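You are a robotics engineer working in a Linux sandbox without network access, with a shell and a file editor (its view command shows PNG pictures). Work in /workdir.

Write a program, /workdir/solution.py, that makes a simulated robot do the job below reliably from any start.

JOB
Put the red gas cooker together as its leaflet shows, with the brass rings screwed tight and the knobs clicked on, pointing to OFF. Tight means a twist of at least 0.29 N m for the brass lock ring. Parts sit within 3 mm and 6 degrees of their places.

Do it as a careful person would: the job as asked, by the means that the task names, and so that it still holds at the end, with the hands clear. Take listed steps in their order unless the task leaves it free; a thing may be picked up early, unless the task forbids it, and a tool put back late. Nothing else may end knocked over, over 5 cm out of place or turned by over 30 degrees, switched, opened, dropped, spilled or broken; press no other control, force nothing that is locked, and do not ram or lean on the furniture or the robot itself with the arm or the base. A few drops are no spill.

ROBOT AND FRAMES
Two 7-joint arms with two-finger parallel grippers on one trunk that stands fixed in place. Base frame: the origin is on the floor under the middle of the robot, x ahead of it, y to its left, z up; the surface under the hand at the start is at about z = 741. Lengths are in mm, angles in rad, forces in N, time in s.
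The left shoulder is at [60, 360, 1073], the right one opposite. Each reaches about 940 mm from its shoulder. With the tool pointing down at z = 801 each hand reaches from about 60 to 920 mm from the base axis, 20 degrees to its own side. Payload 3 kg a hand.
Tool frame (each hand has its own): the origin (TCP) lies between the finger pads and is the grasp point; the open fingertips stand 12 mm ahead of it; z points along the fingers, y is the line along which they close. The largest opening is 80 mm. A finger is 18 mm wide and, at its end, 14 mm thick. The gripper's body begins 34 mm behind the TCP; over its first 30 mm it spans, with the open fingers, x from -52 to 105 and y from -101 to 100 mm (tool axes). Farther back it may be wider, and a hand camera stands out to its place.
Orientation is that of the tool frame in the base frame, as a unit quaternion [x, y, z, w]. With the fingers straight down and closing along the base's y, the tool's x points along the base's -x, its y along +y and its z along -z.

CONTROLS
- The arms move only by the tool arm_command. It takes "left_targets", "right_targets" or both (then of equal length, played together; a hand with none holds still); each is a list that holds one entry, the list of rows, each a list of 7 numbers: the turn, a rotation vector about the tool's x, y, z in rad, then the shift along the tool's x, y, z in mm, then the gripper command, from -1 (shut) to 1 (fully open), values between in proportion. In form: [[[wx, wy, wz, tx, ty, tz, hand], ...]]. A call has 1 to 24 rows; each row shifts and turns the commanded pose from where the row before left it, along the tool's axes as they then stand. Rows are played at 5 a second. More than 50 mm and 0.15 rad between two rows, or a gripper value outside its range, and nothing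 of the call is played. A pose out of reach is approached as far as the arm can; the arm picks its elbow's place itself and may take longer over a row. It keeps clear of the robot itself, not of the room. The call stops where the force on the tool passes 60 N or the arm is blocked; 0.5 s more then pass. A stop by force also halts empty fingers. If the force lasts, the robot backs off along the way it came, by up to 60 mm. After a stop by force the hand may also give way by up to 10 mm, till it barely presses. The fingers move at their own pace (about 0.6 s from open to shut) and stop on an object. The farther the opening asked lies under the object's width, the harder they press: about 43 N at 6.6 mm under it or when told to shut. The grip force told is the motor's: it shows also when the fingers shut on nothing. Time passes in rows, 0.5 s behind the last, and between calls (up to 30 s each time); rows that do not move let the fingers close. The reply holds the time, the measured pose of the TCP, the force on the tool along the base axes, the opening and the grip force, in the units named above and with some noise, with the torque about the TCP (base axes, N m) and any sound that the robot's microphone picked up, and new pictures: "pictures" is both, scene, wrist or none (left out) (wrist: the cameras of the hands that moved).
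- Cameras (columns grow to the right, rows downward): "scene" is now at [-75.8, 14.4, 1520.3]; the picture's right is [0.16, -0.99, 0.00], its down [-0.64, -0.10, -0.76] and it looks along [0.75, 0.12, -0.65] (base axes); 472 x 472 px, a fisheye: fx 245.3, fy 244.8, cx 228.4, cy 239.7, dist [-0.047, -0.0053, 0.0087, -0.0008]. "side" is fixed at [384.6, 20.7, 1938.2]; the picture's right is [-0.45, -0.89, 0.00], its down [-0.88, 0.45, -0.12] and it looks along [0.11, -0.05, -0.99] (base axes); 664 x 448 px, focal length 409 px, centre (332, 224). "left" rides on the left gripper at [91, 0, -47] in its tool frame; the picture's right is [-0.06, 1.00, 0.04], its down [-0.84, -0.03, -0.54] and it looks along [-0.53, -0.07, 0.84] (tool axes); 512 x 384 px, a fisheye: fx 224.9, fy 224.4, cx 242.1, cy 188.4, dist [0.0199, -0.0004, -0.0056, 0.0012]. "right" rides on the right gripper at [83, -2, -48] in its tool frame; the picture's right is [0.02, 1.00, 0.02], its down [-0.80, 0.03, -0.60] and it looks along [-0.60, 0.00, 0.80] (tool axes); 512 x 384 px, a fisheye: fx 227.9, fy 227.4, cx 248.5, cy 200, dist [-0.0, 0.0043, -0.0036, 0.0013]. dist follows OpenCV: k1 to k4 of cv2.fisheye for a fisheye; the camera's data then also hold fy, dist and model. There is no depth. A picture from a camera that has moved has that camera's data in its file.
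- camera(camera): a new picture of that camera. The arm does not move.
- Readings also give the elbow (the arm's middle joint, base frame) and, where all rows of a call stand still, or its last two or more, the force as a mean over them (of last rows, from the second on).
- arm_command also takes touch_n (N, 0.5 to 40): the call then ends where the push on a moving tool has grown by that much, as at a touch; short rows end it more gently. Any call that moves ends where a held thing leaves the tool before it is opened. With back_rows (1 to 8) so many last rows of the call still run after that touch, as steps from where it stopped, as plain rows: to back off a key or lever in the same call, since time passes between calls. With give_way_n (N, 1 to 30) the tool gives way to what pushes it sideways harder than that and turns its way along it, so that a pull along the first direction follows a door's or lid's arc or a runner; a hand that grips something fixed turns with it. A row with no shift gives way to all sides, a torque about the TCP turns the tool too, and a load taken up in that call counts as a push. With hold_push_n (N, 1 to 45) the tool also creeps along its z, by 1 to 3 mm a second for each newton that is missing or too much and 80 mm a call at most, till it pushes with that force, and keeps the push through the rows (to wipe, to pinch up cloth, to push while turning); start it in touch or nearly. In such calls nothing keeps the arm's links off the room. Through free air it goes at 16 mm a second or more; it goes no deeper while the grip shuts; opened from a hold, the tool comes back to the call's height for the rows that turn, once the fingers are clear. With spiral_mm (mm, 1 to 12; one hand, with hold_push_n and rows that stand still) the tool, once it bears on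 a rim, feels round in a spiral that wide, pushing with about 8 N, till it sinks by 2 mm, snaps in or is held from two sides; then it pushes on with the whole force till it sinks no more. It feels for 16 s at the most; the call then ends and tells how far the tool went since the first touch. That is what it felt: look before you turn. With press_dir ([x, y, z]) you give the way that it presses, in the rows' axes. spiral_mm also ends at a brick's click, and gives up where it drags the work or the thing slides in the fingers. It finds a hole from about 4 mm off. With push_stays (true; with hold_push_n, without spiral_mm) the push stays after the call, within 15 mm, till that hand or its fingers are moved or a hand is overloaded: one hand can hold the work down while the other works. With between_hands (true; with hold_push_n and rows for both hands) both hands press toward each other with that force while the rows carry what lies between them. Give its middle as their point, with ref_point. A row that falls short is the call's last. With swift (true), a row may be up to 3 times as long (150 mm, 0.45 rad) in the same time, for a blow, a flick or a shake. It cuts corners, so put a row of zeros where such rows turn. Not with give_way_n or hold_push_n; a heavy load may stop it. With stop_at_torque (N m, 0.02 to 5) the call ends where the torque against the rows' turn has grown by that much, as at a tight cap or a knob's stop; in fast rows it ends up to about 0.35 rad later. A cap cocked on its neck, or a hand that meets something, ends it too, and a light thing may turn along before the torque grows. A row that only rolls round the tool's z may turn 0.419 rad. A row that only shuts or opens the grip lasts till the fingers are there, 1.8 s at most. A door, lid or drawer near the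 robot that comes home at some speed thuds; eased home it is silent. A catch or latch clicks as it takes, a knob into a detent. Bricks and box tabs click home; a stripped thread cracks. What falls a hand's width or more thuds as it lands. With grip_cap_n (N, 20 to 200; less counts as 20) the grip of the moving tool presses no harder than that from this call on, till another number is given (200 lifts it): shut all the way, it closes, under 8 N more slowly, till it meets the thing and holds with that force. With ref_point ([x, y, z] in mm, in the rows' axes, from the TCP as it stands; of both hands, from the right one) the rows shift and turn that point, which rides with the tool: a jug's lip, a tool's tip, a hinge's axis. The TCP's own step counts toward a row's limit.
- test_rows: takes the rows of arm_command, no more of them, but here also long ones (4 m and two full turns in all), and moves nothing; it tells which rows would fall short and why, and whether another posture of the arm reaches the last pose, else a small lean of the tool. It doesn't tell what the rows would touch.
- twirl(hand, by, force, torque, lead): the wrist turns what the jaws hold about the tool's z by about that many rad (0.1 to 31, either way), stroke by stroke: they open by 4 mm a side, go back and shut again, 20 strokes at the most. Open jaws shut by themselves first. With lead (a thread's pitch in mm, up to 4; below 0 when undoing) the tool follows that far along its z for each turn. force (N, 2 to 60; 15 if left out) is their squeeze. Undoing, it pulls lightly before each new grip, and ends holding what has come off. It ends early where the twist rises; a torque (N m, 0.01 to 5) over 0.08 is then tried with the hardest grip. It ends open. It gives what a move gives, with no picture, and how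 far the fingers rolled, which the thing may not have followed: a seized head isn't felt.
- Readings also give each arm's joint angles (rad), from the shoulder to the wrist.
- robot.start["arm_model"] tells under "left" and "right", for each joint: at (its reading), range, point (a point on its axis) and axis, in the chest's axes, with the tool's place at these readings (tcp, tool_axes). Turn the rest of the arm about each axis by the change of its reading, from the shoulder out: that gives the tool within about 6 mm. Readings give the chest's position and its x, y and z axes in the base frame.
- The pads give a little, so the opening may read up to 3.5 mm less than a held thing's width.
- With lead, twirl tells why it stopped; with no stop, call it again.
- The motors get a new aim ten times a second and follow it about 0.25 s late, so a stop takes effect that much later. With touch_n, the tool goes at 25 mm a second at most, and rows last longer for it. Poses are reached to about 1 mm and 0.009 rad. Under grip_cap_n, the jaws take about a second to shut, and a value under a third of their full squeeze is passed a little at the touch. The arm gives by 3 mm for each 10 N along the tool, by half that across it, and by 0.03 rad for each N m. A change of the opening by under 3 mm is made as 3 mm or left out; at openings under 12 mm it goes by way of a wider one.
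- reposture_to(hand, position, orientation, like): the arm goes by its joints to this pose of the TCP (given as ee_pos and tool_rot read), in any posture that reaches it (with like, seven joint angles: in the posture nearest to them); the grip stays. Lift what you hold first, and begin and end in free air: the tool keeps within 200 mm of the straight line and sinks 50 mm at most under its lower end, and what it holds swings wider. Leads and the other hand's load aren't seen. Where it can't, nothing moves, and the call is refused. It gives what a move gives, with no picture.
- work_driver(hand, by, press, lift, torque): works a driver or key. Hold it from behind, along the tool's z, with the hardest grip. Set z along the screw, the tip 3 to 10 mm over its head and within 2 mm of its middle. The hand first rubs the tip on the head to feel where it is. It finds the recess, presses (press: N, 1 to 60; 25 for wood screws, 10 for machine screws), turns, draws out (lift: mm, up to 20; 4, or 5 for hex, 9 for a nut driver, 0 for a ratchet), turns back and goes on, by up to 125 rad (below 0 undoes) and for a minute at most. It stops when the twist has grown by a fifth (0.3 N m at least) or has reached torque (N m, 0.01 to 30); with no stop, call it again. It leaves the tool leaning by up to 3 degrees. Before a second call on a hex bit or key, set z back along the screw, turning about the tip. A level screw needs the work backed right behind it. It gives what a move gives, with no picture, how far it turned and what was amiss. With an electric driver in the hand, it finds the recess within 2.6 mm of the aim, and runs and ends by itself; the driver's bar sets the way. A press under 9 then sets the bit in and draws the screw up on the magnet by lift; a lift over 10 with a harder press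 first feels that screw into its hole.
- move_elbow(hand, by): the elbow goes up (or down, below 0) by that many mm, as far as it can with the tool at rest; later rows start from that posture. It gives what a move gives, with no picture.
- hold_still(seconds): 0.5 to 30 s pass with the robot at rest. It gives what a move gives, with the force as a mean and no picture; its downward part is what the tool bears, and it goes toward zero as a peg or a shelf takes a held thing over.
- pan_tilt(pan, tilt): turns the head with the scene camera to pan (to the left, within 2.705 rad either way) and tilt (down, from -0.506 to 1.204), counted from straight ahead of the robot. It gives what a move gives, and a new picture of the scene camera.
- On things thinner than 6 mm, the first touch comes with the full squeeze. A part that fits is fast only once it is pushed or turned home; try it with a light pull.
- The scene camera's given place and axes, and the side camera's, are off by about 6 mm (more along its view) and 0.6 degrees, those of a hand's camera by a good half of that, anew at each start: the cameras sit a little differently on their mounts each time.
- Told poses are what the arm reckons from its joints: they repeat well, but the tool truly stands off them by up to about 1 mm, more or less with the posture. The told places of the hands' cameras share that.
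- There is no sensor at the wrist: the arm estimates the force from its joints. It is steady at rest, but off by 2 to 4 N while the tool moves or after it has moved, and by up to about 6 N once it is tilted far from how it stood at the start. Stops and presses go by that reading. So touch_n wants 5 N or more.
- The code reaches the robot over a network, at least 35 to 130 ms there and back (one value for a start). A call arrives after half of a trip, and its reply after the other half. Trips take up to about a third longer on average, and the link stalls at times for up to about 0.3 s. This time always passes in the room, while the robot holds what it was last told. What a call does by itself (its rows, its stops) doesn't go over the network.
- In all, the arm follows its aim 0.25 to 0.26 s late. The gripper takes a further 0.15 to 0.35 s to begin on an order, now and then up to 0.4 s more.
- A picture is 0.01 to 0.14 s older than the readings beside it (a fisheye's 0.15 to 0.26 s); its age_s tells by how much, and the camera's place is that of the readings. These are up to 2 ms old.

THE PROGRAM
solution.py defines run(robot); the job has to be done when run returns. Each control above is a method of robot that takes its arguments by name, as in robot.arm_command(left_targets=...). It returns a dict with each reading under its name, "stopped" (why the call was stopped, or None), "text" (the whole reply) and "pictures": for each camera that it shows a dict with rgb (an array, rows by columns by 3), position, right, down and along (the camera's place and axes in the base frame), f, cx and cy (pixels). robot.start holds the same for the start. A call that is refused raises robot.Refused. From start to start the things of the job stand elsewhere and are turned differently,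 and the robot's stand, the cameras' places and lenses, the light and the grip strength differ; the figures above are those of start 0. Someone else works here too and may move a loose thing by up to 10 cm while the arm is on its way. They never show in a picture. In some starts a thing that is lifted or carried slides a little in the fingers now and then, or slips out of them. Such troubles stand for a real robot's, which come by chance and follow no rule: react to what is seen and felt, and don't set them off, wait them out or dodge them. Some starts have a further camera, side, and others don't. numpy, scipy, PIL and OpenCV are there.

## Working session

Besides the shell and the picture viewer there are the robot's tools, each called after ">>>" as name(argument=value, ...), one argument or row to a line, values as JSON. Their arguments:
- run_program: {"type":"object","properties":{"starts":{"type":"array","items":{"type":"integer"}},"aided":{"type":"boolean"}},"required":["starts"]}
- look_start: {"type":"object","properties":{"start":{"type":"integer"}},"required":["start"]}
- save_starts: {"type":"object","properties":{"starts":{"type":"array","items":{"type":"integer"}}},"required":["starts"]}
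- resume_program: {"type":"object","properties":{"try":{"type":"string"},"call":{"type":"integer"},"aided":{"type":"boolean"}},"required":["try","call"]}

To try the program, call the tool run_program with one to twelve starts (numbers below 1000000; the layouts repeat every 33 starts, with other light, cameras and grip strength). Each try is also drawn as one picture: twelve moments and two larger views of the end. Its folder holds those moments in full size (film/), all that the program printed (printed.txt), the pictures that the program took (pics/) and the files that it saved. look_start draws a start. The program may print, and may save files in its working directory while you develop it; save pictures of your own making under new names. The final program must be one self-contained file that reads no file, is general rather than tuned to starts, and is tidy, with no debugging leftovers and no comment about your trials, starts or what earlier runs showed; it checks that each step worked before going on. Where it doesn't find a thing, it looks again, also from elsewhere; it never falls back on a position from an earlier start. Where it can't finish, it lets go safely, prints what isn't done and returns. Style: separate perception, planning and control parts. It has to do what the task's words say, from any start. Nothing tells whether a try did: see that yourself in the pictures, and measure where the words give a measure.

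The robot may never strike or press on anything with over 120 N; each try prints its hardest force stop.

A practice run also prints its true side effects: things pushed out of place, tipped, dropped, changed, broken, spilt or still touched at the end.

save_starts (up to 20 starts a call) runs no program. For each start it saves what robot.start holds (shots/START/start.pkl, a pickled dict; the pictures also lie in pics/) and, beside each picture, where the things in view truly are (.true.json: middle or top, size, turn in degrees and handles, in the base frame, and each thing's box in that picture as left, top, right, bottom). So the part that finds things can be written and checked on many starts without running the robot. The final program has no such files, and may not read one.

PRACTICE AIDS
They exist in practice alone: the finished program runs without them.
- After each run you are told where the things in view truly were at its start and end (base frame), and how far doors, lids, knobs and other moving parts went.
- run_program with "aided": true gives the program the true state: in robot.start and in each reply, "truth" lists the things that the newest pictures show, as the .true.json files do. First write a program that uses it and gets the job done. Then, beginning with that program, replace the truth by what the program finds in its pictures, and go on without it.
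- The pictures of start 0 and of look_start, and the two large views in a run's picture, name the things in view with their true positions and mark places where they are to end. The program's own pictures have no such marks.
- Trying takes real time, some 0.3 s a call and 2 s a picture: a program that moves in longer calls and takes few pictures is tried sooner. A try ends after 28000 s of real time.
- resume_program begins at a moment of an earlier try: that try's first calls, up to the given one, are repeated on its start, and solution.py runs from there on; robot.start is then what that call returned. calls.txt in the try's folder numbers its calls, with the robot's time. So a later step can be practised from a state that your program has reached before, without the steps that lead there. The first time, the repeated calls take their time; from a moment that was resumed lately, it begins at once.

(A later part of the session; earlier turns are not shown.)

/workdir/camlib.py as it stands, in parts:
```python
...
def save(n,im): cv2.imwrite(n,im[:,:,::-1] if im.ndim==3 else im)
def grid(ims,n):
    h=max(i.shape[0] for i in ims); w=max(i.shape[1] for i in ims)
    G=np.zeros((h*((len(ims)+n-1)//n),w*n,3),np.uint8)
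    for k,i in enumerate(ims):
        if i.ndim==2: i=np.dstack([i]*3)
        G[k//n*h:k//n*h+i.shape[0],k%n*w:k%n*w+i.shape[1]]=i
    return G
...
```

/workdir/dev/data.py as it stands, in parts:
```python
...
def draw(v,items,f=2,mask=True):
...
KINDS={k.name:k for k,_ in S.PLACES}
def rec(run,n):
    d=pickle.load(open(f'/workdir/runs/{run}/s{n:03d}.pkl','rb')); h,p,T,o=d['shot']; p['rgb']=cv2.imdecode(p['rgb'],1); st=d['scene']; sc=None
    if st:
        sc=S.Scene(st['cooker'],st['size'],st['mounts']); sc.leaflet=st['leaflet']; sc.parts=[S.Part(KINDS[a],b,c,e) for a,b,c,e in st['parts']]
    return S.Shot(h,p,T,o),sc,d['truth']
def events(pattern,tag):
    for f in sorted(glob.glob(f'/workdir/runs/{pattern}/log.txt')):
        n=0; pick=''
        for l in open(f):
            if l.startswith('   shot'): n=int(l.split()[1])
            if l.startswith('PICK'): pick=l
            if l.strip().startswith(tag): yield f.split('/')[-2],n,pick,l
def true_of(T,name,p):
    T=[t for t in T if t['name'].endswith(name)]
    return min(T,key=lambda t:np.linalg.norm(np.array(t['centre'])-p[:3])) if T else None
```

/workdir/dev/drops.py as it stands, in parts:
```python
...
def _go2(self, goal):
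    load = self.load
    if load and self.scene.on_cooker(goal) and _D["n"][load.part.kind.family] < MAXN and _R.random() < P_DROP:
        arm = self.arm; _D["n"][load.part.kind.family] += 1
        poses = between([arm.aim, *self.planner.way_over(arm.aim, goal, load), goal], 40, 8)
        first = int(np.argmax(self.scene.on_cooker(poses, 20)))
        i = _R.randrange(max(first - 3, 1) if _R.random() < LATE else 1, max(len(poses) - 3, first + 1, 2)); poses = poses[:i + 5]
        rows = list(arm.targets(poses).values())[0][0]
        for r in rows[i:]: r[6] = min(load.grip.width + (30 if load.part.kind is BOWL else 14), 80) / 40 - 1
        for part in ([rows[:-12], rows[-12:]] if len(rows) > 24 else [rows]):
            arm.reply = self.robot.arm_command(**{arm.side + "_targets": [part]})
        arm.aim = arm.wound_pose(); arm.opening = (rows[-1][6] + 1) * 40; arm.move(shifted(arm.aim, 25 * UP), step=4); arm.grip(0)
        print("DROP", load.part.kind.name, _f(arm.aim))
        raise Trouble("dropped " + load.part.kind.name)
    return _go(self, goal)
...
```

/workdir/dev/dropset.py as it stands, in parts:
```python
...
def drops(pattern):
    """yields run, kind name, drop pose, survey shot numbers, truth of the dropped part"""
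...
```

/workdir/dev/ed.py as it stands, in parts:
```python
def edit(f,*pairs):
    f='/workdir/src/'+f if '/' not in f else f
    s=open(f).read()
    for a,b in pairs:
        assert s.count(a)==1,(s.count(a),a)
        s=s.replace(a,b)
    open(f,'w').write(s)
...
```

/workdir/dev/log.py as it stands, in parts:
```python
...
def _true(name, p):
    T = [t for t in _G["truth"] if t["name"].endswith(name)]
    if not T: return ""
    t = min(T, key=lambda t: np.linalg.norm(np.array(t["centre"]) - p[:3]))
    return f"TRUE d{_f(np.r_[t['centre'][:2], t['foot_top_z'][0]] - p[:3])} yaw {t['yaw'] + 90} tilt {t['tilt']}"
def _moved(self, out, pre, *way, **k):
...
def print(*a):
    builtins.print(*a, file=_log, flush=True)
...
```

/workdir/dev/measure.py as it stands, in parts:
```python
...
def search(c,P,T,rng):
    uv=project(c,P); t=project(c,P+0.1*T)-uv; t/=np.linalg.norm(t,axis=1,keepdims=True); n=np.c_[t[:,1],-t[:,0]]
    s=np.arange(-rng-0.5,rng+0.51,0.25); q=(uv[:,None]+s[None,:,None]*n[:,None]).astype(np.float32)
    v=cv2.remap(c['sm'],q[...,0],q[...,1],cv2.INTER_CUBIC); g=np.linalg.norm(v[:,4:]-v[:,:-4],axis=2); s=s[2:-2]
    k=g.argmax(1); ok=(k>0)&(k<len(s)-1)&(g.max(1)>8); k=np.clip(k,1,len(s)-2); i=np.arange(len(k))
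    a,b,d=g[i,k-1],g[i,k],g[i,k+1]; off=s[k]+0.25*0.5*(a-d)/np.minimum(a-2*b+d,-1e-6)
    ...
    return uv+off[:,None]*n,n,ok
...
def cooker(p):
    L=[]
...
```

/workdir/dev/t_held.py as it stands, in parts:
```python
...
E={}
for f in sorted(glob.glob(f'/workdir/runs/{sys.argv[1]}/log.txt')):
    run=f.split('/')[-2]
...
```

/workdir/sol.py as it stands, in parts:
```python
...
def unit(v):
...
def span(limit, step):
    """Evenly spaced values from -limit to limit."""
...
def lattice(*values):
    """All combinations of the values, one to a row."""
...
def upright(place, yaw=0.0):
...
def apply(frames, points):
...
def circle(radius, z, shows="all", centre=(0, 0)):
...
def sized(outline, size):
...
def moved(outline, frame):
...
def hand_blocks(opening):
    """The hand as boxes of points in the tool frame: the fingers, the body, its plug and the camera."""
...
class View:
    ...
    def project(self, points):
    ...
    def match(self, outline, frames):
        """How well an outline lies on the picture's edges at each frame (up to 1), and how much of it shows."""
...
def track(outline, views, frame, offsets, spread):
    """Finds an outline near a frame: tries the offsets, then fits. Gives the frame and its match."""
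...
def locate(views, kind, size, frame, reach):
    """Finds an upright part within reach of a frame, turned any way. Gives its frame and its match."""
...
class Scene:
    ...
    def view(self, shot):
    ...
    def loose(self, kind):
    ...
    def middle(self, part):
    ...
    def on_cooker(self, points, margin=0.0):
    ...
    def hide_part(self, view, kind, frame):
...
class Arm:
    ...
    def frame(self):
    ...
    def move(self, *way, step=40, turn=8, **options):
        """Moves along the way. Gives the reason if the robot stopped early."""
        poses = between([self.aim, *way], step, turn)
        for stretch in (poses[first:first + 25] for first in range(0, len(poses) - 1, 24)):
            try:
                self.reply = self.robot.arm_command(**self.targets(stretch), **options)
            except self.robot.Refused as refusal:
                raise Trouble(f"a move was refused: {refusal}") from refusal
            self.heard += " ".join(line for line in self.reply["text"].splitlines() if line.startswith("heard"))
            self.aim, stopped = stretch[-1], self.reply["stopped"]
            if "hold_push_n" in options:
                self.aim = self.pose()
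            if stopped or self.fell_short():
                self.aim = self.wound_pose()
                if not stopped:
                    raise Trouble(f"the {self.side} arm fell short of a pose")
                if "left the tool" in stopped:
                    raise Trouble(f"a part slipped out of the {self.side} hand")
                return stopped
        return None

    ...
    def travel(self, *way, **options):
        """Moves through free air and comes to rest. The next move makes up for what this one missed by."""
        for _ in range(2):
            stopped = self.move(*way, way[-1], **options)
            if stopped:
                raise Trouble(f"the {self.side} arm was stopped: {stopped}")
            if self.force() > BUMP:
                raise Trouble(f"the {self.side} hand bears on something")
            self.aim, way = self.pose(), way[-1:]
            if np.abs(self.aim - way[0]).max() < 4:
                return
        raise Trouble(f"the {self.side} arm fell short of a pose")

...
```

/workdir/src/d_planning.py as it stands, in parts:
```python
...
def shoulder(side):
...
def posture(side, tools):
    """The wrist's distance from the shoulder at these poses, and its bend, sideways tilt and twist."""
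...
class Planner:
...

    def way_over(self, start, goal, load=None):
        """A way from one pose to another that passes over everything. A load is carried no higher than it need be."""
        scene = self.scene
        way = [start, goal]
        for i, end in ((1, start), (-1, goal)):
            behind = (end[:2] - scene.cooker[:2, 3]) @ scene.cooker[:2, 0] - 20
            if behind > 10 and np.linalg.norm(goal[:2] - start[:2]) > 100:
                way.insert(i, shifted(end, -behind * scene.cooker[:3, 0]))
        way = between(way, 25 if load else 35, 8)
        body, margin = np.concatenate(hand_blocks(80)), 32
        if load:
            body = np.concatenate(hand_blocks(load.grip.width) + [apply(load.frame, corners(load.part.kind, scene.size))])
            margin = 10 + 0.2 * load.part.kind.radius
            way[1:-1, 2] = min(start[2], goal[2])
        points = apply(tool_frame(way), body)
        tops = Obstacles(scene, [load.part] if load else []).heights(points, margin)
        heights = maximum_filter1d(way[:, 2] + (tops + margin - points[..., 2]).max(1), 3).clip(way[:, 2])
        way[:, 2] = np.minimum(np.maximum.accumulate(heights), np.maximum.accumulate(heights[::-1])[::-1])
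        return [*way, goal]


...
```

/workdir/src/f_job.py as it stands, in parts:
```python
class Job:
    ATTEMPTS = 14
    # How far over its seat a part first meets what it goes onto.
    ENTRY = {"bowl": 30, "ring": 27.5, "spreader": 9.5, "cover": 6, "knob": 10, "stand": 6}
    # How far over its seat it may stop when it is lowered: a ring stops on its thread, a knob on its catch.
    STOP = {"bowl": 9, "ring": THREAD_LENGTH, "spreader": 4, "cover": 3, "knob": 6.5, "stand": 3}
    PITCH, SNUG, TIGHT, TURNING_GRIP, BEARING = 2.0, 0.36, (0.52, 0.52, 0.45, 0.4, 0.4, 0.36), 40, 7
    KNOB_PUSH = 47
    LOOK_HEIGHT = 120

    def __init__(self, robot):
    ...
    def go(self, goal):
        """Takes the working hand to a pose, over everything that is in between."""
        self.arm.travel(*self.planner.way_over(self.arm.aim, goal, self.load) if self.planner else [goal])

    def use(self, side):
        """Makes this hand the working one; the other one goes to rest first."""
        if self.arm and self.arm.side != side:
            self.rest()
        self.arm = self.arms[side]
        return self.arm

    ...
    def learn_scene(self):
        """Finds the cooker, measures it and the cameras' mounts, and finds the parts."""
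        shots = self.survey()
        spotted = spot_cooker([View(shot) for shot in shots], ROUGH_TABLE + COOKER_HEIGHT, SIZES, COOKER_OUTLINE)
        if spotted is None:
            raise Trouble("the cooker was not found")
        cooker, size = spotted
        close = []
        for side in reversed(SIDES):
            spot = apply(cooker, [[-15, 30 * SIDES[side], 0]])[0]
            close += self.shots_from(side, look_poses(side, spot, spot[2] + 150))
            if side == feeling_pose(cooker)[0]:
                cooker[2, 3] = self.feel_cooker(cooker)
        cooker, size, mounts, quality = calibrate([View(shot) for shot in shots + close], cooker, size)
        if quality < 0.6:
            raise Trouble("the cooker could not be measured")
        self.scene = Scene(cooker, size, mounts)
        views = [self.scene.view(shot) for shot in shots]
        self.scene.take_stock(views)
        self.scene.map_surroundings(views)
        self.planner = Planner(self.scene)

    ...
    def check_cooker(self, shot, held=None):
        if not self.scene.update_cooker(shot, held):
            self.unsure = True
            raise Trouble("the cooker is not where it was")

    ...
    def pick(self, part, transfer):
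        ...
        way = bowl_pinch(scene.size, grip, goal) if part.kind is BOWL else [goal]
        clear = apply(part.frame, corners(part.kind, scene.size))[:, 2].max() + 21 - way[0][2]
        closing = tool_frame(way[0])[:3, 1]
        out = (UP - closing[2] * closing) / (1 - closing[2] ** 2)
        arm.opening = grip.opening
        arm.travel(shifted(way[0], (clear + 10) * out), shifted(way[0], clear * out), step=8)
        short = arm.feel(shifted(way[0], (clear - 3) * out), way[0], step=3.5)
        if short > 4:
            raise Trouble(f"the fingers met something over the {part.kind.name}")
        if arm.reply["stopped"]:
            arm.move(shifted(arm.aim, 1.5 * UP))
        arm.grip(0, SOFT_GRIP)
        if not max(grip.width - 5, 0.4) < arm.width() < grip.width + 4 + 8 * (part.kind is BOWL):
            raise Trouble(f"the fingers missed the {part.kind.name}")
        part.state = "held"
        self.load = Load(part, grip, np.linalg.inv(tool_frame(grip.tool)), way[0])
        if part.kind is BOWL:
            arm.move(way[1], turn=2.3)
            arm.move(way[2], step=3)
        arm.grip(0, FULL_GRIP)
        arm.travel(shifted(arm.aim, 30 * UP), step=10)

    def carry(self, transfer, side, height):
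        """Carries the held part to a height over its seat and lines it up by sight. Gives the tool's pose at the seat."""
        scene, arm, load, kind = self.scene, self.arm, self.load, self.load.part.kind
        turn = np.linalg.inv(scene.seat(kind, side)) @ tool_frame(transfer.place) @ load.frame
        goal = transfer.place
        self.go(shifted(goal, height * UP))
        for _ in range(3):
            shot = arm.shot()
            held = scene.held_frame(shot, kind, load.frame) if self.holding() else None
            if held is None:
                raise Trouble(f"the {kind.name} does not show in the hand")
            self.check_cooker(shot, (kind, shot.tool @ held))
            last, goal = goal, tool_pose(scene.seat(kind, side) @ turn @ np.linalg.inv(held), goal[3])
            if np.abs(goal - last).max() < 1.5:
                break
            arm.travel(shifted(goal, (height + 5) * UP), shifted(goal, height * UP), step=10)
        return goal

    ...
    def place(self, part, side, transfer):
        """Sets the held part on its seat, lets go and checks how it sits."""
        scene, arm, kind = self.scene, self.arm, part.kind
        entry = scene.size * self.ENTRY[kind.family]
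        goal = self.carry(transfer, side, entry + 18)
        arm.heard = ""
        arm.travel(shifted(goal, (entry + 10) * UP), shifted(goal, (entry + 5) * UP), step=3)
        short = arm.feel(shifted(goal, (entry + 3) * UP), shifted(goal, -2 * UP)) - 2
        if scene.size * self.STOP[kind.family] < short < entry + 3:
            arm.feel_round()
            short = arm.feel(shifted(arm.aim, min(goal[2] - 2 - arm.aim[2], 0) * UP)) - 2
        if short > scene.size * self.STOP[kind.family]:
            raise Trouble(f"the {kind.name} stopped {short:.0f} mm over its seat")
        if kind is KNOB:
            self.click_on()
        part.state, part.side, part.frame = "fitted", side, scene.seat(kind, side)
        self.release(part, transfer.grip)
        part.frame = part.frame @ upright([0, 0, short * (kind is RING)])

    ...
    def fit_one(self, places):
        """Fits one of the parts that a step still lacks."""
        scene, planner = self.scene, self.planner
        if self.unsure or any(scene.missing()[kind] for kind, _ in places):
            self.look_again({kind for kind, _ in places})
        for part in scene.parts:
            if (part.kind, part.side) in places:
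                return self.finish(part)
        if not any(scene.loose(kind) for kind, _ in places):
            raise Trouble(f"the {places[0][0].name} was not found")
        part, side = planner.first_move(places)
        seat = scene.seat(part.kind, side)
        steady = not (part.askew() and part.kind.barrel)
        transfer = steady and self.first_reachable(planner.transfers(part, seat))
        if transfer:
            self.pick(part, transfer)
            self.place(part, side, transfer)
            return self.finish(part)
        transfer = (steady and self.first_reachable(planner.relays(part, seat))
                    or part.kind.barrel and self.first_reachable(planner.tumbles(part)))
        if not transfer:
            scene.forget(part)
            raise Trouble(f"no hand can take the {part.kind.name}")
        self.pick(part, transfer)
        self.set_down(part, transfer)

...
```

```bash
cd /workdir && python - <<'EOF'
import sys; sys.path.insert(0,'dev')
from ed import *
edit('d_planning.py',("def way_over(self, start, goal, load=None):","def way_over(self, side, start, goal, load=None):"),
('''        body, margin = np.concatenate(hand_blocks(80)), 32
''','''        overreach = (posture(side, way)[0] - 690).clip(0)
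        way[1:-1, :2] += (overreach[:, None] * unit(shoulder(side)[:2] - way[:, :2]))[1:-1]
        body, margin = np.concatenate(hand_blocks(80)), 32
'''))
edit('f_job.py',("        self.arm.travel(*self.planner.way_over(self.arm.aim, goal, self.load) if self.planner else [goal])","        arm = self.arm\n        arm.travel(*self.planner.way_over(arm.side, arm.aim, goal, self.load) if self.planner else [goal])"))
edit('/workdir/dev/drops.py',("way_over(arm.aim","way_over(arm.side, arm.aim"))
EOF
cat > dev/story.py <<'EOF'
from data import *
import re, itertools
def vec(s): return np.array(s.split(),float)
short={'is not where it was':'gone','fell short of a pose':'short','was not found':'NOTFOUND','no hand can take':'NOHAND','met something':'met','fingers missed':'missed','bears on':'bears','slipped':'SLIP','over its seat':'stop','on its seat':'notseat','in the hand':'nothand','was stopped':'STOPPED'}
for f in sorted(glob.glob(f'/workdir/runs/{sys.argv[1]}/log.txt')):
    run=f.split('/')[-2]; n=0; out=[]; name=''; need=False; lines=[]; kind0=''
    for l in open(f):
        if l.startswith('   shot'): n=int(l.split()[1])
        if l.startswith('PICK'):
            name=' '.join(l[5:l.index('[')].split()[:-1])
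            if name.split()[-1]!=kind0: lines.append((kind0,out)); out=[]; kind0=name.split()[-1]
            out.append('p')
        if l.startswith('  FORGET'): need=True; name=l[9:l.index('[')].strip()
        if need and 'STOCK' in l:
            T={}
            for k in range(n-7,n+1):
                sh,sc,t=rec(run,k)
                if sh.tool[2,3]>980: T.update({tuple(u['centre']):u for u in t if u['name'].endswith(name)})
            if sh.tool[2,3]>980:
                others=[sc.middle(p) for p in sc.parts if p.kind.name==name]; need=False
                T=sorted(T.values(),key=lambda t:-min([np.linalg.norm(t['centre']-o) for o in others]+[1e3]))
                if T: t=T[0]; c=np.array(t['centre']); out.append('#%d@%.0f,%.0f,%.0f/T%d'%(n,*S.apply(np.linalg.inv(sc.cooker),[c])[0],t['tilt']))
                else: out.append('#%d@?'%n); c=np.zeros(3)
        if l.startswith('IDENT'):
            m=re.search(r'\] \[([^]]*)\] (T\d+) (\w+)',l)
            out.append('I%d(e%.0f,%s%s)'%(n,np.linalg.norm(vec(m.group(1))-c),m.group(2),',fit'*(m.group(3)=='fitted')) if m else 'i')
        if l.startswith('TROUBLE'): out.append('DROP' if 'dropped' in l else 'COOKER' if 'cooker is' in l else next((v for k,v in short.items() if k in l),l[8:40].strip()))
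        if l.startswith(('SKIP','CRASH')): out.append(l[:5].strip())
    for k,o in lines+[(kind0,out)]:
        if set(o)-{'p'}: print(run[-2:],k[:5],' '.join(a+(str(m) if m>1 else '') for a,g in itertools.groupby(o) for m in [len(list(g))])[:int(sys.argv[2]) if sys.argv[2:] else 330])
EOF
python dev/build.py log drops; cd dev; python story.py '026_*' 260
```

```text
54 bowl p DROP #23@-77,-212,-15/T54 I26(e1,T54) p DROP #35@22,-1,7/T0 I38(e1,T0) p2
54 ring p short15
66 bowl p DROP #23@18,73,29/T31 I26(e1,T31) p2 DROP #40@-50,200,-18/T41 I43(e217,T60) NOHAND #51@-49,199,-18/T41 I54(e137,T54) NOHAND SKIP
66 ring p DROP #63@-69,-34,7/T0 I66(e1,T0) p DROP #75@-45,0,7/T0 i I81(e1,T0) p2
66 sprea p DROP #100@-165,10,-39/T0 p DROP #109@-59,-74,11/T0 p bears p STOPPED p STOPPED p bears p bears p bears p bears p bears p bears p bears p bears p bears
67 bowl p2 gone p gone p
67 sprea p DROP #43@-83,214,-42/T0 p DROP #52@? p stop #63@-69,230,-42/T180 p gone #72@-69,230,-42/T180 p gone #81@-69,230,-42/T180 p stop #91@-68,230,-42/T180 p stop #102@-67,231,-42/T180 p stop #113@-69,229,-42/T180 p stop #123@-65,230,-42/T180 p gone #132@-66,230,-4
68 bowl p DROP #23@-87,43,9/T6 I26(e1,T6) p DROP #35@-51,64,16/T10 I38(e1,T10) p2
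68 ring p DROP #55@-73,9,7/T0 I58(e0,T0) p DROP #67@-18,56,21/T0 I70(e0,T0) p2
68 sprea p2 DROP #93@-165,-30,-44/T180 p DROP #102@-45,48,20/T180 I105(e1,T178) p #114@-255,-96,-26/T90 I117(e0,T90) p #126@-287,92,-44/T0 p
68 cover p DROP #139@-59,-70,6/T0 I142(e2,T179) p met p met p met p met p #155@-335,-42,-50/T0 p DROP #164@-153,-64,-50/T0 p2
68 knob p DROP #181@-92,125,13/T0 i4 p i4 NOTFOUND i4 NOTFOUND SKIP
68 stand p DROP #246@38,125,31/T7 I249(e3,T9) p DROP #258@33,117,32/T1 I261(e3,T0) p2 COOKER #277@88,-312,-25/T0 p
69 bowl p DROP #23@7,239,-47/T0 p DROP #32@-3,236,-47/T0 p missed p gone p2
69 ring p short14
70 bowl p DROP #23@4,-11,12/T5 I26(e1,T5) p DROP #35@9,-14,12/T5 I38(e1,T0) p2
70 ring p DROP #56@-147,86,-48/T180 p DROP #65@-17,89,16/T161 I68(e1,T20) p #77@-272,103,-48/T180 p short12
71 bowl p DROP #23@11,-101,32/T32 I26(e1,T31) p DROP #35@22,1,7/T0 I38(e1,T0) p2 short2
71 ring p SLIP #57@-159,240,-52/T0 p DROP #66@-104,140,7/T0 i I72(e1,T0) p DROP #81@-90,135,7/T0 I84(e1,T0) p2 short p
71 sprea p DROP #104@-69,68,20/T16 I107(e2,T16) p #116@-308,157,-47/T0 p DROP #125@-144,-94,-29/T90 i4 p i4 NOTFOUND i4 NOTFOUND SKIP
71 cover p DROP #190@-212,-37,-53/T0 p DROP #199@-183,25,-53/T180 i I205(e2,T178) p #214@-314,59,-53/T180 p2 SLIP #227@-315,59,-53/T180 I230(e1,T179) p #239@-144,-94,-29/T90 p notseat #251@21,96,38/T180 i4 NOTFOUND i4 NOTFOUND SKIP
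71 knob p DROP #292@-96,16,14/T0 I295(e1,T0) p2
71 stand p DROP #313@36,134,35/T2 I316(e1,T0) p2 SLIP #331@88,-321,-26/T0 p DROP #340@43,-230,-1/T34 i3 I352(e156,T54) p #353@43,-229,-1/T34 gone i2 I370(e171,T46) p #371@42,-229,-1/T34 gone i I385(e271,T42) NOHAND #393@43,-229,-1/T34 I396(e323,T0) NOHAND SKIP
72 bowl p DROP #23@-1,-20,12/T5 I26(e1,T0) p DROP #35@4,18,12/T5 I38(e1,T0) p2
72 ring p DROP #56@-264,191,-52/T0 p DROP #65@-87,-35,9/T5 I68(e0,T5) p #77@-339,47,-52/T0 p2
72 sprea p DROP #96@-34,72,27/T0 I99(e1,T0) p DROP #108@-8,90,32/T39 I111(e2,T40) p #120@-335,90,-48/T0 p2
72 cover p DROP #137@-163,-8,-53/T0 p gone p DROP #147@-160,124,-53/T0 p2
72 knob p DROP #164@-144,-53,-45/T0 p DROP #173@-94,24,16/T6 I176(e1,T6) p #185@-287,-44,-45/T0 p2
72 stand p DROP #203@33,-215,-2/T34 i3 I215(e147,T48) NOHAND #223@34,-215,-1/T34 I226(e0,T33) p DROP #235@21,-119,41/T8 I238(e0,T8) p COOKER #248@20,-119,41/T8 I251(e1,T8) p2 COOKER #267@126,298,-27/T0 p
73 bowl p2 gone p
73 ring p DROP #34@-9,87,24/T45 I37(e1,T46) p #46@-370,119,-48/T0 p DROP #55@-80,100,8/T0 i4 p I83(e1,T0) p
73 sprea p2 DROP #101@-74,-113,11/T0 I104(e1,T0) p DROP #113@-14,-99,28/T5 I116(e2,T0) p
73 cover p2 DROP #135@-74,88,6/T0 i I141(e1,T0) p DROP #150@21,89,43/T0 I153(e2,T0,fit)
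73 knob p DROP #164@-229,72,-43/T129 i4 p DROP #185@-190,36,-43/T129 i4 NOTFOUND i4 NOTFOUND SKIP
73 stand p3 DROP #228@-147,-15,-0/T34 i2 I237(e1,T33) p DROP #246@-317,-10,-24/T180 I249(e370,T54) NOHAND #257@-318,-11,-24/T180 i4 p i4 NOTFOUND SKIP
74 bowl p DROP #23@-19,20,13/T6 I26(e0,T7) p2
74 ring p DROP #43@-157,112,-50/T0 p DROP #52@-65,98,7/T0 i I58(e1,T0) p2 SLIP #72@-214,50,-50/T0 p
74 sprea p DROP #86@-18,-89,28/T5 I89(e2,T6) p #98@-351,22,-45/T0 p DROP #107@-50,65,21/T19 I110(e2,T18) p SLIP #119@-50,62,21/T19 I122(e2,T19) p SLIP #131@-75,42,12/T0 I134(e1,T0) p2
74 cover p2 SLIP #155@-150,-140,-52/T0 p
74 knob p DROP #168@-75,41,18/T0 i I174(e13,T171) p #183@-296,52,-41/T90 I186(e2,T90) p #195@-311,58,-44/T0 p DROP #204@-270,-32,-41/T89 i4 p met i4 p met i4 p i4 NOTFOUND i4 NOTFOUND SKIP
74 stand p2 DROP #316@65,-341,-25/T180 i4 NOTFOUND i4 NOTFOUND SKIP
```

```bash
cd /workdir && show(){ awk -v a="   shot $2" -v n=$3 '$0==a{f=1} f&&c++<n' runs/026_start$1/log.txt | grep -v "^   shot\|^Trouble" | sed 's/ q\[.*\]//' | cut -c1-${4:-200}; echo; }; grep -h -B1 "^IDENT \(drip\|pot\)" runs/026_start{66,71,72,73}/log.txt | grep band | awk '{printf "%s %s; ", $5,$6}'; echo; grep -h -B4 "^IDENT knob" runs/026_start73/log.txt | head -5 | cut -c1-200;  grep -h -B4 "^IDENT knob" runs/026_start68/log.txt | head -11 | cut -c1-200; grep -h "^IDENT knob" runs/026_start{73,68}/log.txt | cut -c1-40 | sed -n '1,4p;13,16p'; grep -h -B1 "drip bowl is not\|cover is not" runs/026_start{67,73,69,72}/log.txt | grep PART; grep -h -B2 "^TROUBLE the cooker is" runs/026_*/log.txt | cut -c1-150
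```

```text
0.78 T31; 0.84 T60; 0.78 T54; 0.86 T31; 0.94 T0; 0.68 T1; 0.32 T65; 0.16 T50; 0.40 T37; 0.58 T54; 0.30 T49; 0.26 T31; 0.64 T46; 0.35 T50; 0.55 T42; 0.54 T4; 0.92 T5; 0.86 T5; 0.39 T27; 0.35 T48; 0.21 T46; 0.53 T48; 0.65 T33; 0.67 T8; 0.67 T8; 0.05 T55; 0.42 T54; 0.73 T33; 0.60 T54; 0.41 T56; 0.33 T52; 0.36 T58; 0.35 T45; 0.36 T59; 0.34 T57; 0.01 T49; 0.47 T52; 
   band (0, 40) q 0.30 T23 [846.4 -124.3 804.8] colour False
   band (75, 105) q 0.26 T113 [818.9 -145.1 829.5] colour False
   band (115, 145) q 0.29 T113 [843.0 -156.6 800.2] colour False
   band (165, 180) q 0.25 T169 [843.3 -121.6 804.0] colour False
IDENT knob [790.7 -140.6 809.0] False TRUE [('[469.0 -281.0 754.0]', 0), ('[606.0 -102.0 754.0]', 129)]
   band (0, 40) q 0.60 T7 [689.6 119.0 808.6] colour False
   band (75, 105) q 0.59 T7 [689.5 119.1 808.3] colour False
   band (115, 145) q 0.45 T175 [688.8 118.7 800.6] colour False
   band (165, 180) q 0.43 T170 [687.3 118.3 797.8] colour False
IDENT knob [736.8 92.9 807.9] False TRUE [('[616.0 -169.0 753.0]', 0), ('[689.0 120.0 809.0]', 0)]
--
   band (0, 40) q 0.63 T3 [688.7 119.3 807.8] colour False
   band (75, 105) q 0.41 T38 [683.8 120.4 810.5] colour False
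   band (115, 145) q 0.47 T170 [689.1 119.2 805.4] colour True
   band (165, 180) q 0.54 T172 [690.1 119.0 797.3] colour False
IDENT knob [686.5 117.8 773.1] False TRUE [('[616.0 -169.0 753.0]', 0), ('[689.0 120.0 809.0]', 0)]
IDENT knob [790.7 -140.6 809.0] False TR
IDENT knob [765.1 -84.1 799.6] False TRU
IDENT knob [774.6 -230.1 806.6] False TR
IDENT knob [733.5 -166.3 773.0] False TR
IDENT knob [736.8 92.9 807.9] False TRUE
IDENT knob [686.5 117.8 773.1] False TRU
IDENT knob [703.7 29.5 791.2] False TRUE
IDENT knob [792.1 28.4 807.6] False TRUE
  HELD [0.69, 0.69] [-0.6 1.2 -0.8 0.5 -0.2 -0.2] tilt 0.5 TRUE d[0.2 0.2 1.0] yaw 181.0 tilt 0
  COOKER False [0.38, 0.38] [0.0 -0.0 0.0 -0.0 0.0 0.0]
TROUBLE the cooker is not where it was
--
  HELD [0.69, 0.69] [-0.6 1.0 0.4 1.1 0.0 0.2] tilt 0.7 TRUE d[-0.3 -0.5 -1.1] yaw 188.0 tilt 0
  COOKER False [0.41, 0.41] [0.0 -0.0 0.0 -0.0 0.0 -0.0]
TROUBLE the cooker is not where it was
--
  HELD [0.66, 0.66] [-1.1 -0.0 -0.5 -0.1 -0.1 0.3] tilt 0.2 TRUE d[-0.4 -0.0 -0.4] yaw -82.0 tilt 0
  COOKER False [0.39, 0.39] [0.0 -0.0 0.0 -0.0 -0.0 0.0]
TROUBLE the cooker is not where it was
```

```bash
cd /workdir && cat > dev/show.sh <<'EOF'
awk -v a="   shot $2" -v n=$3 '$0==a{f=1} f&&c++<n' /workdir/runs/$1/log.txt | grep -v "^   shot\|^Trouble" | sed 's/ q\[.*\]//; s/{.*}//' | cut -c1-${4:-170}; echo
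EOF
bash dev/show.sh 026_start66 109 22; bash dev/show.sh 026_start68 142 12;  grep -h -B3 "was stopped\|passed its" runs/026_start{70,72}/log.txt | sed 's/ q\[.*\]//' | cut -c1-220 | head -12
```

```text
  COOKER True [0.87] [-0.9 -1.6 -0.3 -0.0 0.0 0.1]
  STOCK missing ['drip bowl'] size 0.929 [742.0 -40.0 793.1 0.0 0.0 -9.4]
   1022.8 r to [430.0 -480.0 1060.0 -180.0 0.0 0.0] e [0.2 -0.2 0.7 -0.2 0.1 0.0] F [0.8 0.6 -0.2] Tz -0.03 w 79.9/80  
PICK small flame spreader left [759.7 749.1 759.0 40.0 30.0 -0.0] [746.7 -125.6 830.4 -29.4 30.0 0.0] 1.12 t 1022.8
   1027.8 l to [759.7 749.1 814.0 40.0 30.0 -0.0] e [-1.6 0.9 11.0 -0.0 0.3 -1.3] F [-7.2 -6.1 18.4] Tz 0.03 w 54.5/55  
TROUBLE the left hand bears on something
   1028.5 l to [758.1 750.0 825.0 40.0 30.3 -1.3] e [-0.9 0.6 -0.5 0.1 -0.1 -0.4] F [0.5 -3.9 0.6] Tz 0.33 w 55.1/55  
   1029.3 l to [758.1 750.0 825.0 40.0 30.3 -1.3] e [-1.5 0.7 -0.4 0.2 -0.0 -0.2] F [0.1 -4.3 0.6] Tz 0.37 w 55.1/55   
   1031.3 l to [758.1 750.0 875.0 40.0 30.3 -1.3] e [-1.5 0.8 -1.1 0.1 -0.2 -0.1] F [0.3 -2.0 1.2] Tz 0.25 w 55.1/55   
PICK small flame spreader left [759.7 749.1 759.0 40.0 30.0 -0.0] [746.7 -125.6 830.4 -29.4 30.0 0.0] 1.12 t 1031.3
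   1035.1 l to [759.7 749.1 814.0 40.0 30.0 -0.0] e [-1.1 0.6 11.5 -0.3 -0.2 -0.2] F [-0.6 -1.5 0.1] Tz 0.06 w 54.9/55  stopped in row 5 (left hand): the force on the too
TROUBLE the left arm was stopped: stopped in row 5 (left hand): the force on the tool passed its limit at 60 N (the readings are from after the stop); the commanded pose 
   1035.9 l to [758.6 749.7 825.5 39.7 29.8 -0.2] e [-0.1 0.0 0.1 -0.0 0.0 0.1] F [-0.9 -1.6 0.0] Tz 0.06 w 55.1/55  
   1036.7 l to [758.6 749.7 825.5 39.7 29.8 -0.2] e [-0.1 0.0 0.1 -0.0 0.0 0.1] F [-1.1 -1.5 -0.2] Tz 0.05 w 55.1/55   
   1038.6 l to [758.6 749.7 875.5 39.7 29.8 -0.2] e [-0.7 0.1 -0.5 -0.1 -0.0 0.3] F [-0.7 -3.2 -2.2] Tz 0.16 w 55.1/55   
PICK small flame spreader left [759.7 749.1 759.0 40.0 30.0 -0.0] [746.7 -125.6 830.4 -29.4 30.0 0.0] 1.12 t 1038.6
   1042.2 l to [759.7 749.1 814.0 40.0 30.0 -0.0] e [0.3 -0.6 11.1 0.1 -0.1 -0.6] F [0.1 -2.3 1.5] Tz 0.11 w 54.5/55  stopped in row 5 (left hand): the force on the tool 
TROUBLE the left arm was stopped: stopped in row 5 (left hand): the force on the tool passed its limit at 71 N (the readings are from after the stop); the commanded pose 

   band (0, 35) q 0.88 T1 [722.1 -75.5 801.8] colour True
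   band (35, 80) q 0.87 T16 [722.0 -75.6 799.8] colour True
   band (140, 180) q 0.73 T179 [722.1 -75.5 798.8] colour True
IDENT small burner cover [746.8 -88.8 807.6] [722.1 -75.5 798.8] T179 loose TRUE [('[722.0 -75.0 801.0]', 0)]
PICK small burner cover right [722.1 -75.5 800.3 -190.0 -22.0 0.0] [460.0 -40.0 764.9 -150.0 55.0 0.0] 2.98 t 1384.8
   1406.0 r to [722.1 -75.5 855.3 -190.0 -22.0 0.0] e [-0.0 0.5 0.4 0.2 -0.3 -0.1] F [0.4 0.8 -0.2] Tz 0.02 w 54.8/55  
  PART small burner cover True [0.56] [0.3 0.2 0.0 0.0 -0.0 0.0] -162.4 TRUE d[0.2 0.4 -9.8] yaw 100.0 tilt 0
   1408.0 r to [721.7 -75.4 826.1 -190.0 -22.0 -0.0] e [-0.4 -0.5 0.3 0.2 0.2 0.2] F [0.5 0.5 0.9] Tz 0.0 w 54.8/55   
   1410.2 r to [721.7 -75.4 800.3 -190.0 -22.0 -0.0] e [0.1 0.9 9.5 -0.4 -0.2 -0.1] F [0.1 1.1 -0.5] Tz -0.11 w 54.8/55   stopped in row 8 (right hand): the force on the 
TROUBLE the fingers met something over the small burner cover

  HELD [0.67, 0.68] [-0.0 -1.4 3.0 -0.9 -2.5 -0.8] tilt 0.5 TRUE d[-3.0 0.2 -0.3] yaw -42.0 tilt 2
  COOKER True [0.95] [0.1 0.2 0.4 0.0 0.0 -0.1]
   285.1 l to [710.5 -134.6 851.5 79.6 0.9 -37.5] e [0.2 1.1 0.2 0.2 0.1 0.1] F [0.9 -1.8 -0.4] Tz 0.12 w 2.4/0   
   288.7 l to [710.5 -134.6 815.3 79.6 0.9 -37.5] e [0.2 0.4 3.4 0.2 0.0 -0.0] F [-1.1 0.2 1.6] Tz 0.05 w 2.4/0 {'touch_n': 8}  stopped in row 15 (left hand): the force on the tool passed its limit at 60 N (the readings 
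--
  PART lock ring True [0.66] [0.8 -0.5 -0.1 -0.0 0.0 -0.0] 39.7 TRUE d[-1.5 0.2 -2.6] yaw 20.0 tilt 5
   509.8 l to [661.0 -8.8 830.5 140.0 -0.0 0.0] e [0.1 0.0 0.7 -0.1 0.0 -0.1] F [-1.0 -1.2 2.1] Tz 0.05 w 59.8/60   
   512.4 l to [661.0 -8.8 803.0 140.0 -0.0 0.0] e [0.5 -0.3 0.3 0.4 0.0 0.3] F [-0.3 0.0 3.0] Tz -0.01 w 59.8/60 {'touch_n': 8}  
   514.3 l to [661.0 -8.8 803.0 140.0 -0.0 0.0] e [-0.5 -0.3 0.2 0.4 0.0 -0.0] F [0.5 -1.5 1.3] Tz -0.02 w 47.6/0 {'grip_cap_n': 26}  stopped in row 1 (left hand): the force on the tool passed its limit at 60 N (the read
```

```bash
cd /workdir/dev && cat > /tmp/t.py <<'EOF'
import sys; sys.path.insert(0,'/workdir/dev')
from data import *
import re
ims=[]
for run,n,pick,l in events('02[56]_*','COOKER'):
    if 'stand' in pick and rec(run,n)[0].tool[2,3]<980: print(run[:3]+run[-2:],l.split(']')[0].split('[')[1],end='; ')
    if 'False' in l and run.startswith('026') and 'stand' in pick and len(ims)<2 and run.endswith('72'):
        sh,sc,T=rec(run,n); v=sc.view(sh)
        for p in sc.parts:
            if p.state=='fitted' and p.kind not in (S.BOWL,S.RING): sc.hide_part(v,p.kind,p.frame)
        ims.append(draw(v,[(S.sized(S.COOKER_OUTLINE,sc.size),sc.cooker)],1.5))
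save('/tmp/f.png',grid(ims,2)); print()
for run,n,pick,l in events('026_*','IDENT'):
    m=re.search(r'\] \[([^]]*)\] (T\d+) (\w+)',l)
    if m and ('bowl' in l or 'stand' in l):
        sh,sc,T=rec(run,n); c=np.array(m.group(1).split(),float); t=true_of(T,l.split()[2],c)
        if t is None or np.linalg.norm(t['centre']-c)>20: print(run[-2:],n,S.apply(np.linalg.inv(sc.cooker),[c])[0].round(),m.group(2),end='; ')
print()
for run,n,pick,l in events('026_*','PART'):
    if 'False' in l and 'spreader' not in l: print(run[-2:],n,l[6:].strip().replace('[0.0 0.0 0.0 0.0 0.0 0.0]','')[:150])
EOF
python /tmp/t.py
```

```text
02545 0.59; 02545 0.74; 02545 0.66; 02545 0.54; 02554 0.24, 0.44; 02554 0.07, 0.51; 02554 0.04, 0.3; 02554 0.52; 02554 0.52; 02554 0.64; 02554 0.06, 0.23; 02554 0.44, 0.44; 02554 0.06, 0.51; 02554 0.5; 02556 0.63; 02556 0.71; 02556 0.69; 02556 0.55; 02557 0.64; 02557 0.63; 02557 0.61; 02557 0.64; 02557 0.67; 02557 0.54; 02558 0.64; 02558 0.75; 02558 0.76; 02558 0.45, 0.45; 02559 0.57; 02559 0.72; 02559 0.65; 02559 0.65; 02559 0.52; 02560 0.5; 02560 0.5; 02560 0.6; 02560 0.58; 02560 0.57; 02560 0.64; 02562 0.72; 02562 0.58; 02562 0.65; 02562 0.57; 02563 0.59; 02563 0.65; 02563 0.46; 02563 0.48; 02563 0.55; 02564 0.56; 02564 0.68; 02564 0.64; 02564 0.59; 02565 0.63; 02565 0.59; 02565 0.7; 02565 0.66; 02565 0.46; 02668 0.64; 02668 0.66; 02668 0.66; 02668 0.64; 02668 0.38, 0.38; 02668 0.46; 02668 0.45, 0.45; 02671 0.49; 02671 0.45; 02671 0.45; 02671 0.52; 02672 0.41, 0.41; 02672 0.81; 02672 0.79; 02672 0.81; 02672 0.5; 02672 0.39, 0.39; 02672 0.59; 02672 0.53; 02672 0.55; 02672 0.56; 02673 0.49; 02673 0.53; 02673 0.71; 02674 0.55; 02674 0.55; 02674 0.68; 
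66 43 [69. 40. 69.] T60; 66 54 [ 10. 116.  74.] T54; 71 352 [  27. -115.  103.] T54; 71 370 [  -1. -120.  123.] T46; 71 385 [ 71.  16. 108.] T42; 72 215 [  58. -148.  127.] T48; 73 249 [ 22.  21. 119.] T54; 
67 19 drip bowl False [0.07] [-0.0 -0.0 0.0 -0.0 0.0 -0.0] -0.0 TRUE d[-64.8 19.8 1.3] yaw -6.0 tilt 0
67 20 drip bowl False [0.17] [0.0 0.0 0.0 -0.0 -0.0 -0.0] 0.0 TRUE d[-33.5 10.6 0.4] yaw -6.0 tilt 0
69 34 drip bowl False [0.11] [-0.0 0.0 -0.0 -0.0 -0.0 0.0] 0.0 TRUE d[-55.4 31.8 -0.9] yaw 47.0 tilt 0
71 353 pot stand False [0.01] [0.0 0.0 -0.0 0.0 0.0 0.0] 4.8 TRUE d[7.4 -88.8 -157.0] yaw 69.0 tilt 34
71 371 pot stand False [0.02] [0.0 -0.0 0.0 -0.0 -0.0 0.0] 85.7 TRUE d[54.2 -116.8 -173.4] yaw 69.0 tilt 34
72 138 large burner cover False [-0.05] [-0.0 0.0 0.0 -0.0 -0.0 0.0] -0.0 TRUE d[-1.7 51.8 -0.3] yaw 172.0 tilt 0
73 21 drip bowl False [0.0] [0.0 0.0 0.0 -0.0 0.0 0.0] -0.0 TRUE d[53.8 2.9 0.0] yaw -42.0 tilt 0
```

View /tmp/f.png

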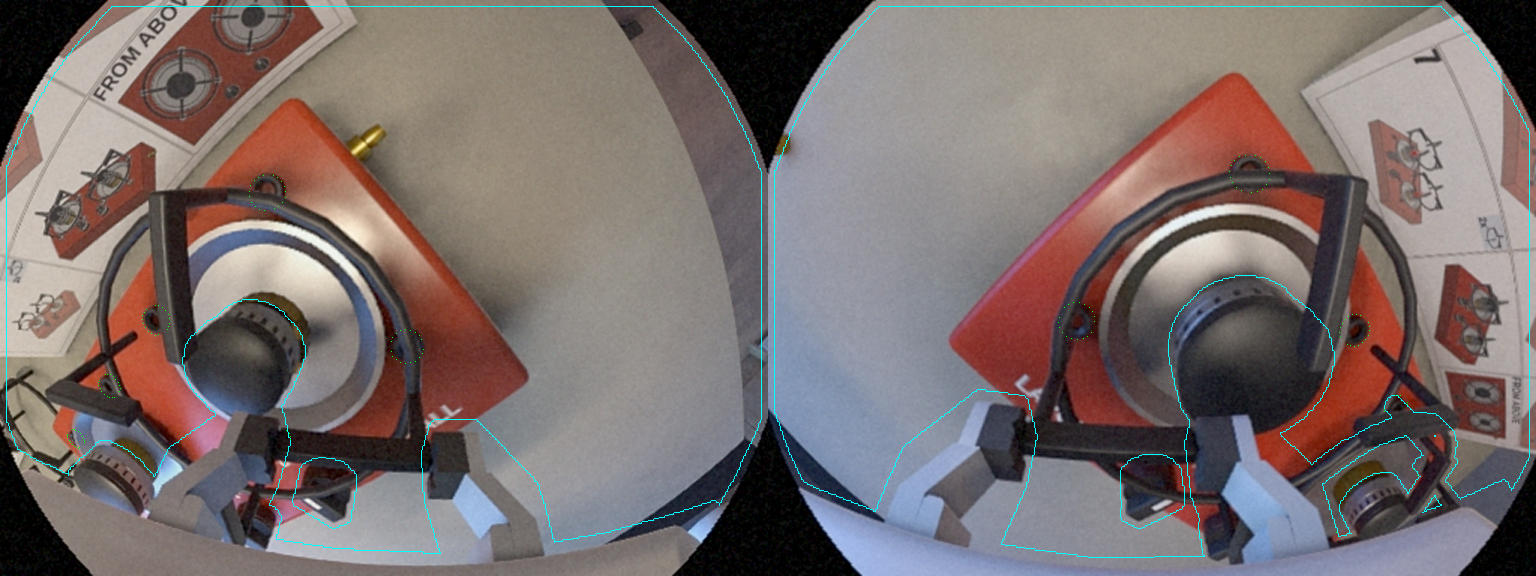

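```bash
cd /workdir/dev && cat > t_flip.py <<'EOF'
from data import *
ims=[]; R={}
for run,n,pick,l in events('02[3-9]_*','PART'):
    name=' '.join(pick[5:pick.index('[')].split()[:-1]); k=KINDS[name]
    if k.family not in ('cover','spreader'): continue
    sh,sc,T=rec(run,n); t=true_of(T,name,sh.tool[:3,3])
    if t is None or np.linalg.norm(np.array(t['centre'][:2])-sh.tool[:2,3])>12 or 10<t['tilt']<165: continue
    p=min(sc.loose(k),key=lambda p:np.linalg.norm(p.frame[:2,3]-sh.tool[:2,3]))
    v=sc.view(sh); z=sc.cooker[2,3] if sc.on_cooker(p.frame[:3,3]) else sc.table
    if abs(t['foot_top_z'][0]-z)>3: continue
    F,q=S.locate([v],k,sc.size,S.upright([*p.frame[:2,3],z]),7)
    lift=k.height-k.barrel
    under=S.moved(np.r_[S.circle(k.radius,k.barrel),S.circle(k.radius,0,'near'),S.circle(k.hollow,k.barrel)],S.upright([0,0,lift]))
    sh7=S.span(7,1.5); G,q2=S.track(S.sized(under,sc.size),[v],F,S.lattice(sh7,sh7,*[[0]]*4),[10,10,.3,.01,.01,.01])
    h=v.match(S.sized(S.circle(k.hollow,k.height),sc.size),G)[0]
    R.setdefault((k.family,t['tilt']>90),[]).append((q,q2,q2-q,h))
    if t['tilt']>90 and sum(a==(k.family,run) for a,_ in ims)<1:
        u=(2.5*v.project([t['centre']])[0]).astype(int); ims.append(((k.family,run),draw(v,[(S.sized(under,sc.size),G)],2.5,False)[u[1]-160:u[1]+160,u[0]-160:u[0]+160]))
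for key,a in R.items(): print(key,len(a),'min',np.min(a,0).round(2),'med',np.median(a,0).round(2),'max',np.max(a,0).round(2))
save('/tmp/f.png',grid([i for _,i in ims][:8],4)); print([a for a,_ in ims])
EOF
python t_flip.py
```

```text
('spreader', False) 99 min [ 0.45  0.23 -0.47 -0.2 ] med [ 0.8   0.41 -0.39  0.11] max [ 0.92  0.53 -0.09  0.6 ]
('cover', False) 85 min [ 0.54  0.35 -0.43 -0.12] med [ 0.93  0.61 -0.32  0.02] max [ 0.97  0.72 -0.19  0.38]
('cover', True) 22 min [ 0.86  0.81 -0.11  0.68] med [ 0.94  0.86 -0.09  0.7 ] max [0.97 0.89 0.   0.82]
('spreader', True) 18 min [0.36 0.45 0.01 0.55] med [0.46 0.52 0.09 0.69] max [0.69 0.79 0.24 0.87]
[('cover', '024_start46'), ('spreader', '024_start52'), ('spreader', '024_start54'), ('cover', '024_start55'), ('spreader', '026_start67'), ('spreader', '026_start68'), ('cover', '026_start71')]
```

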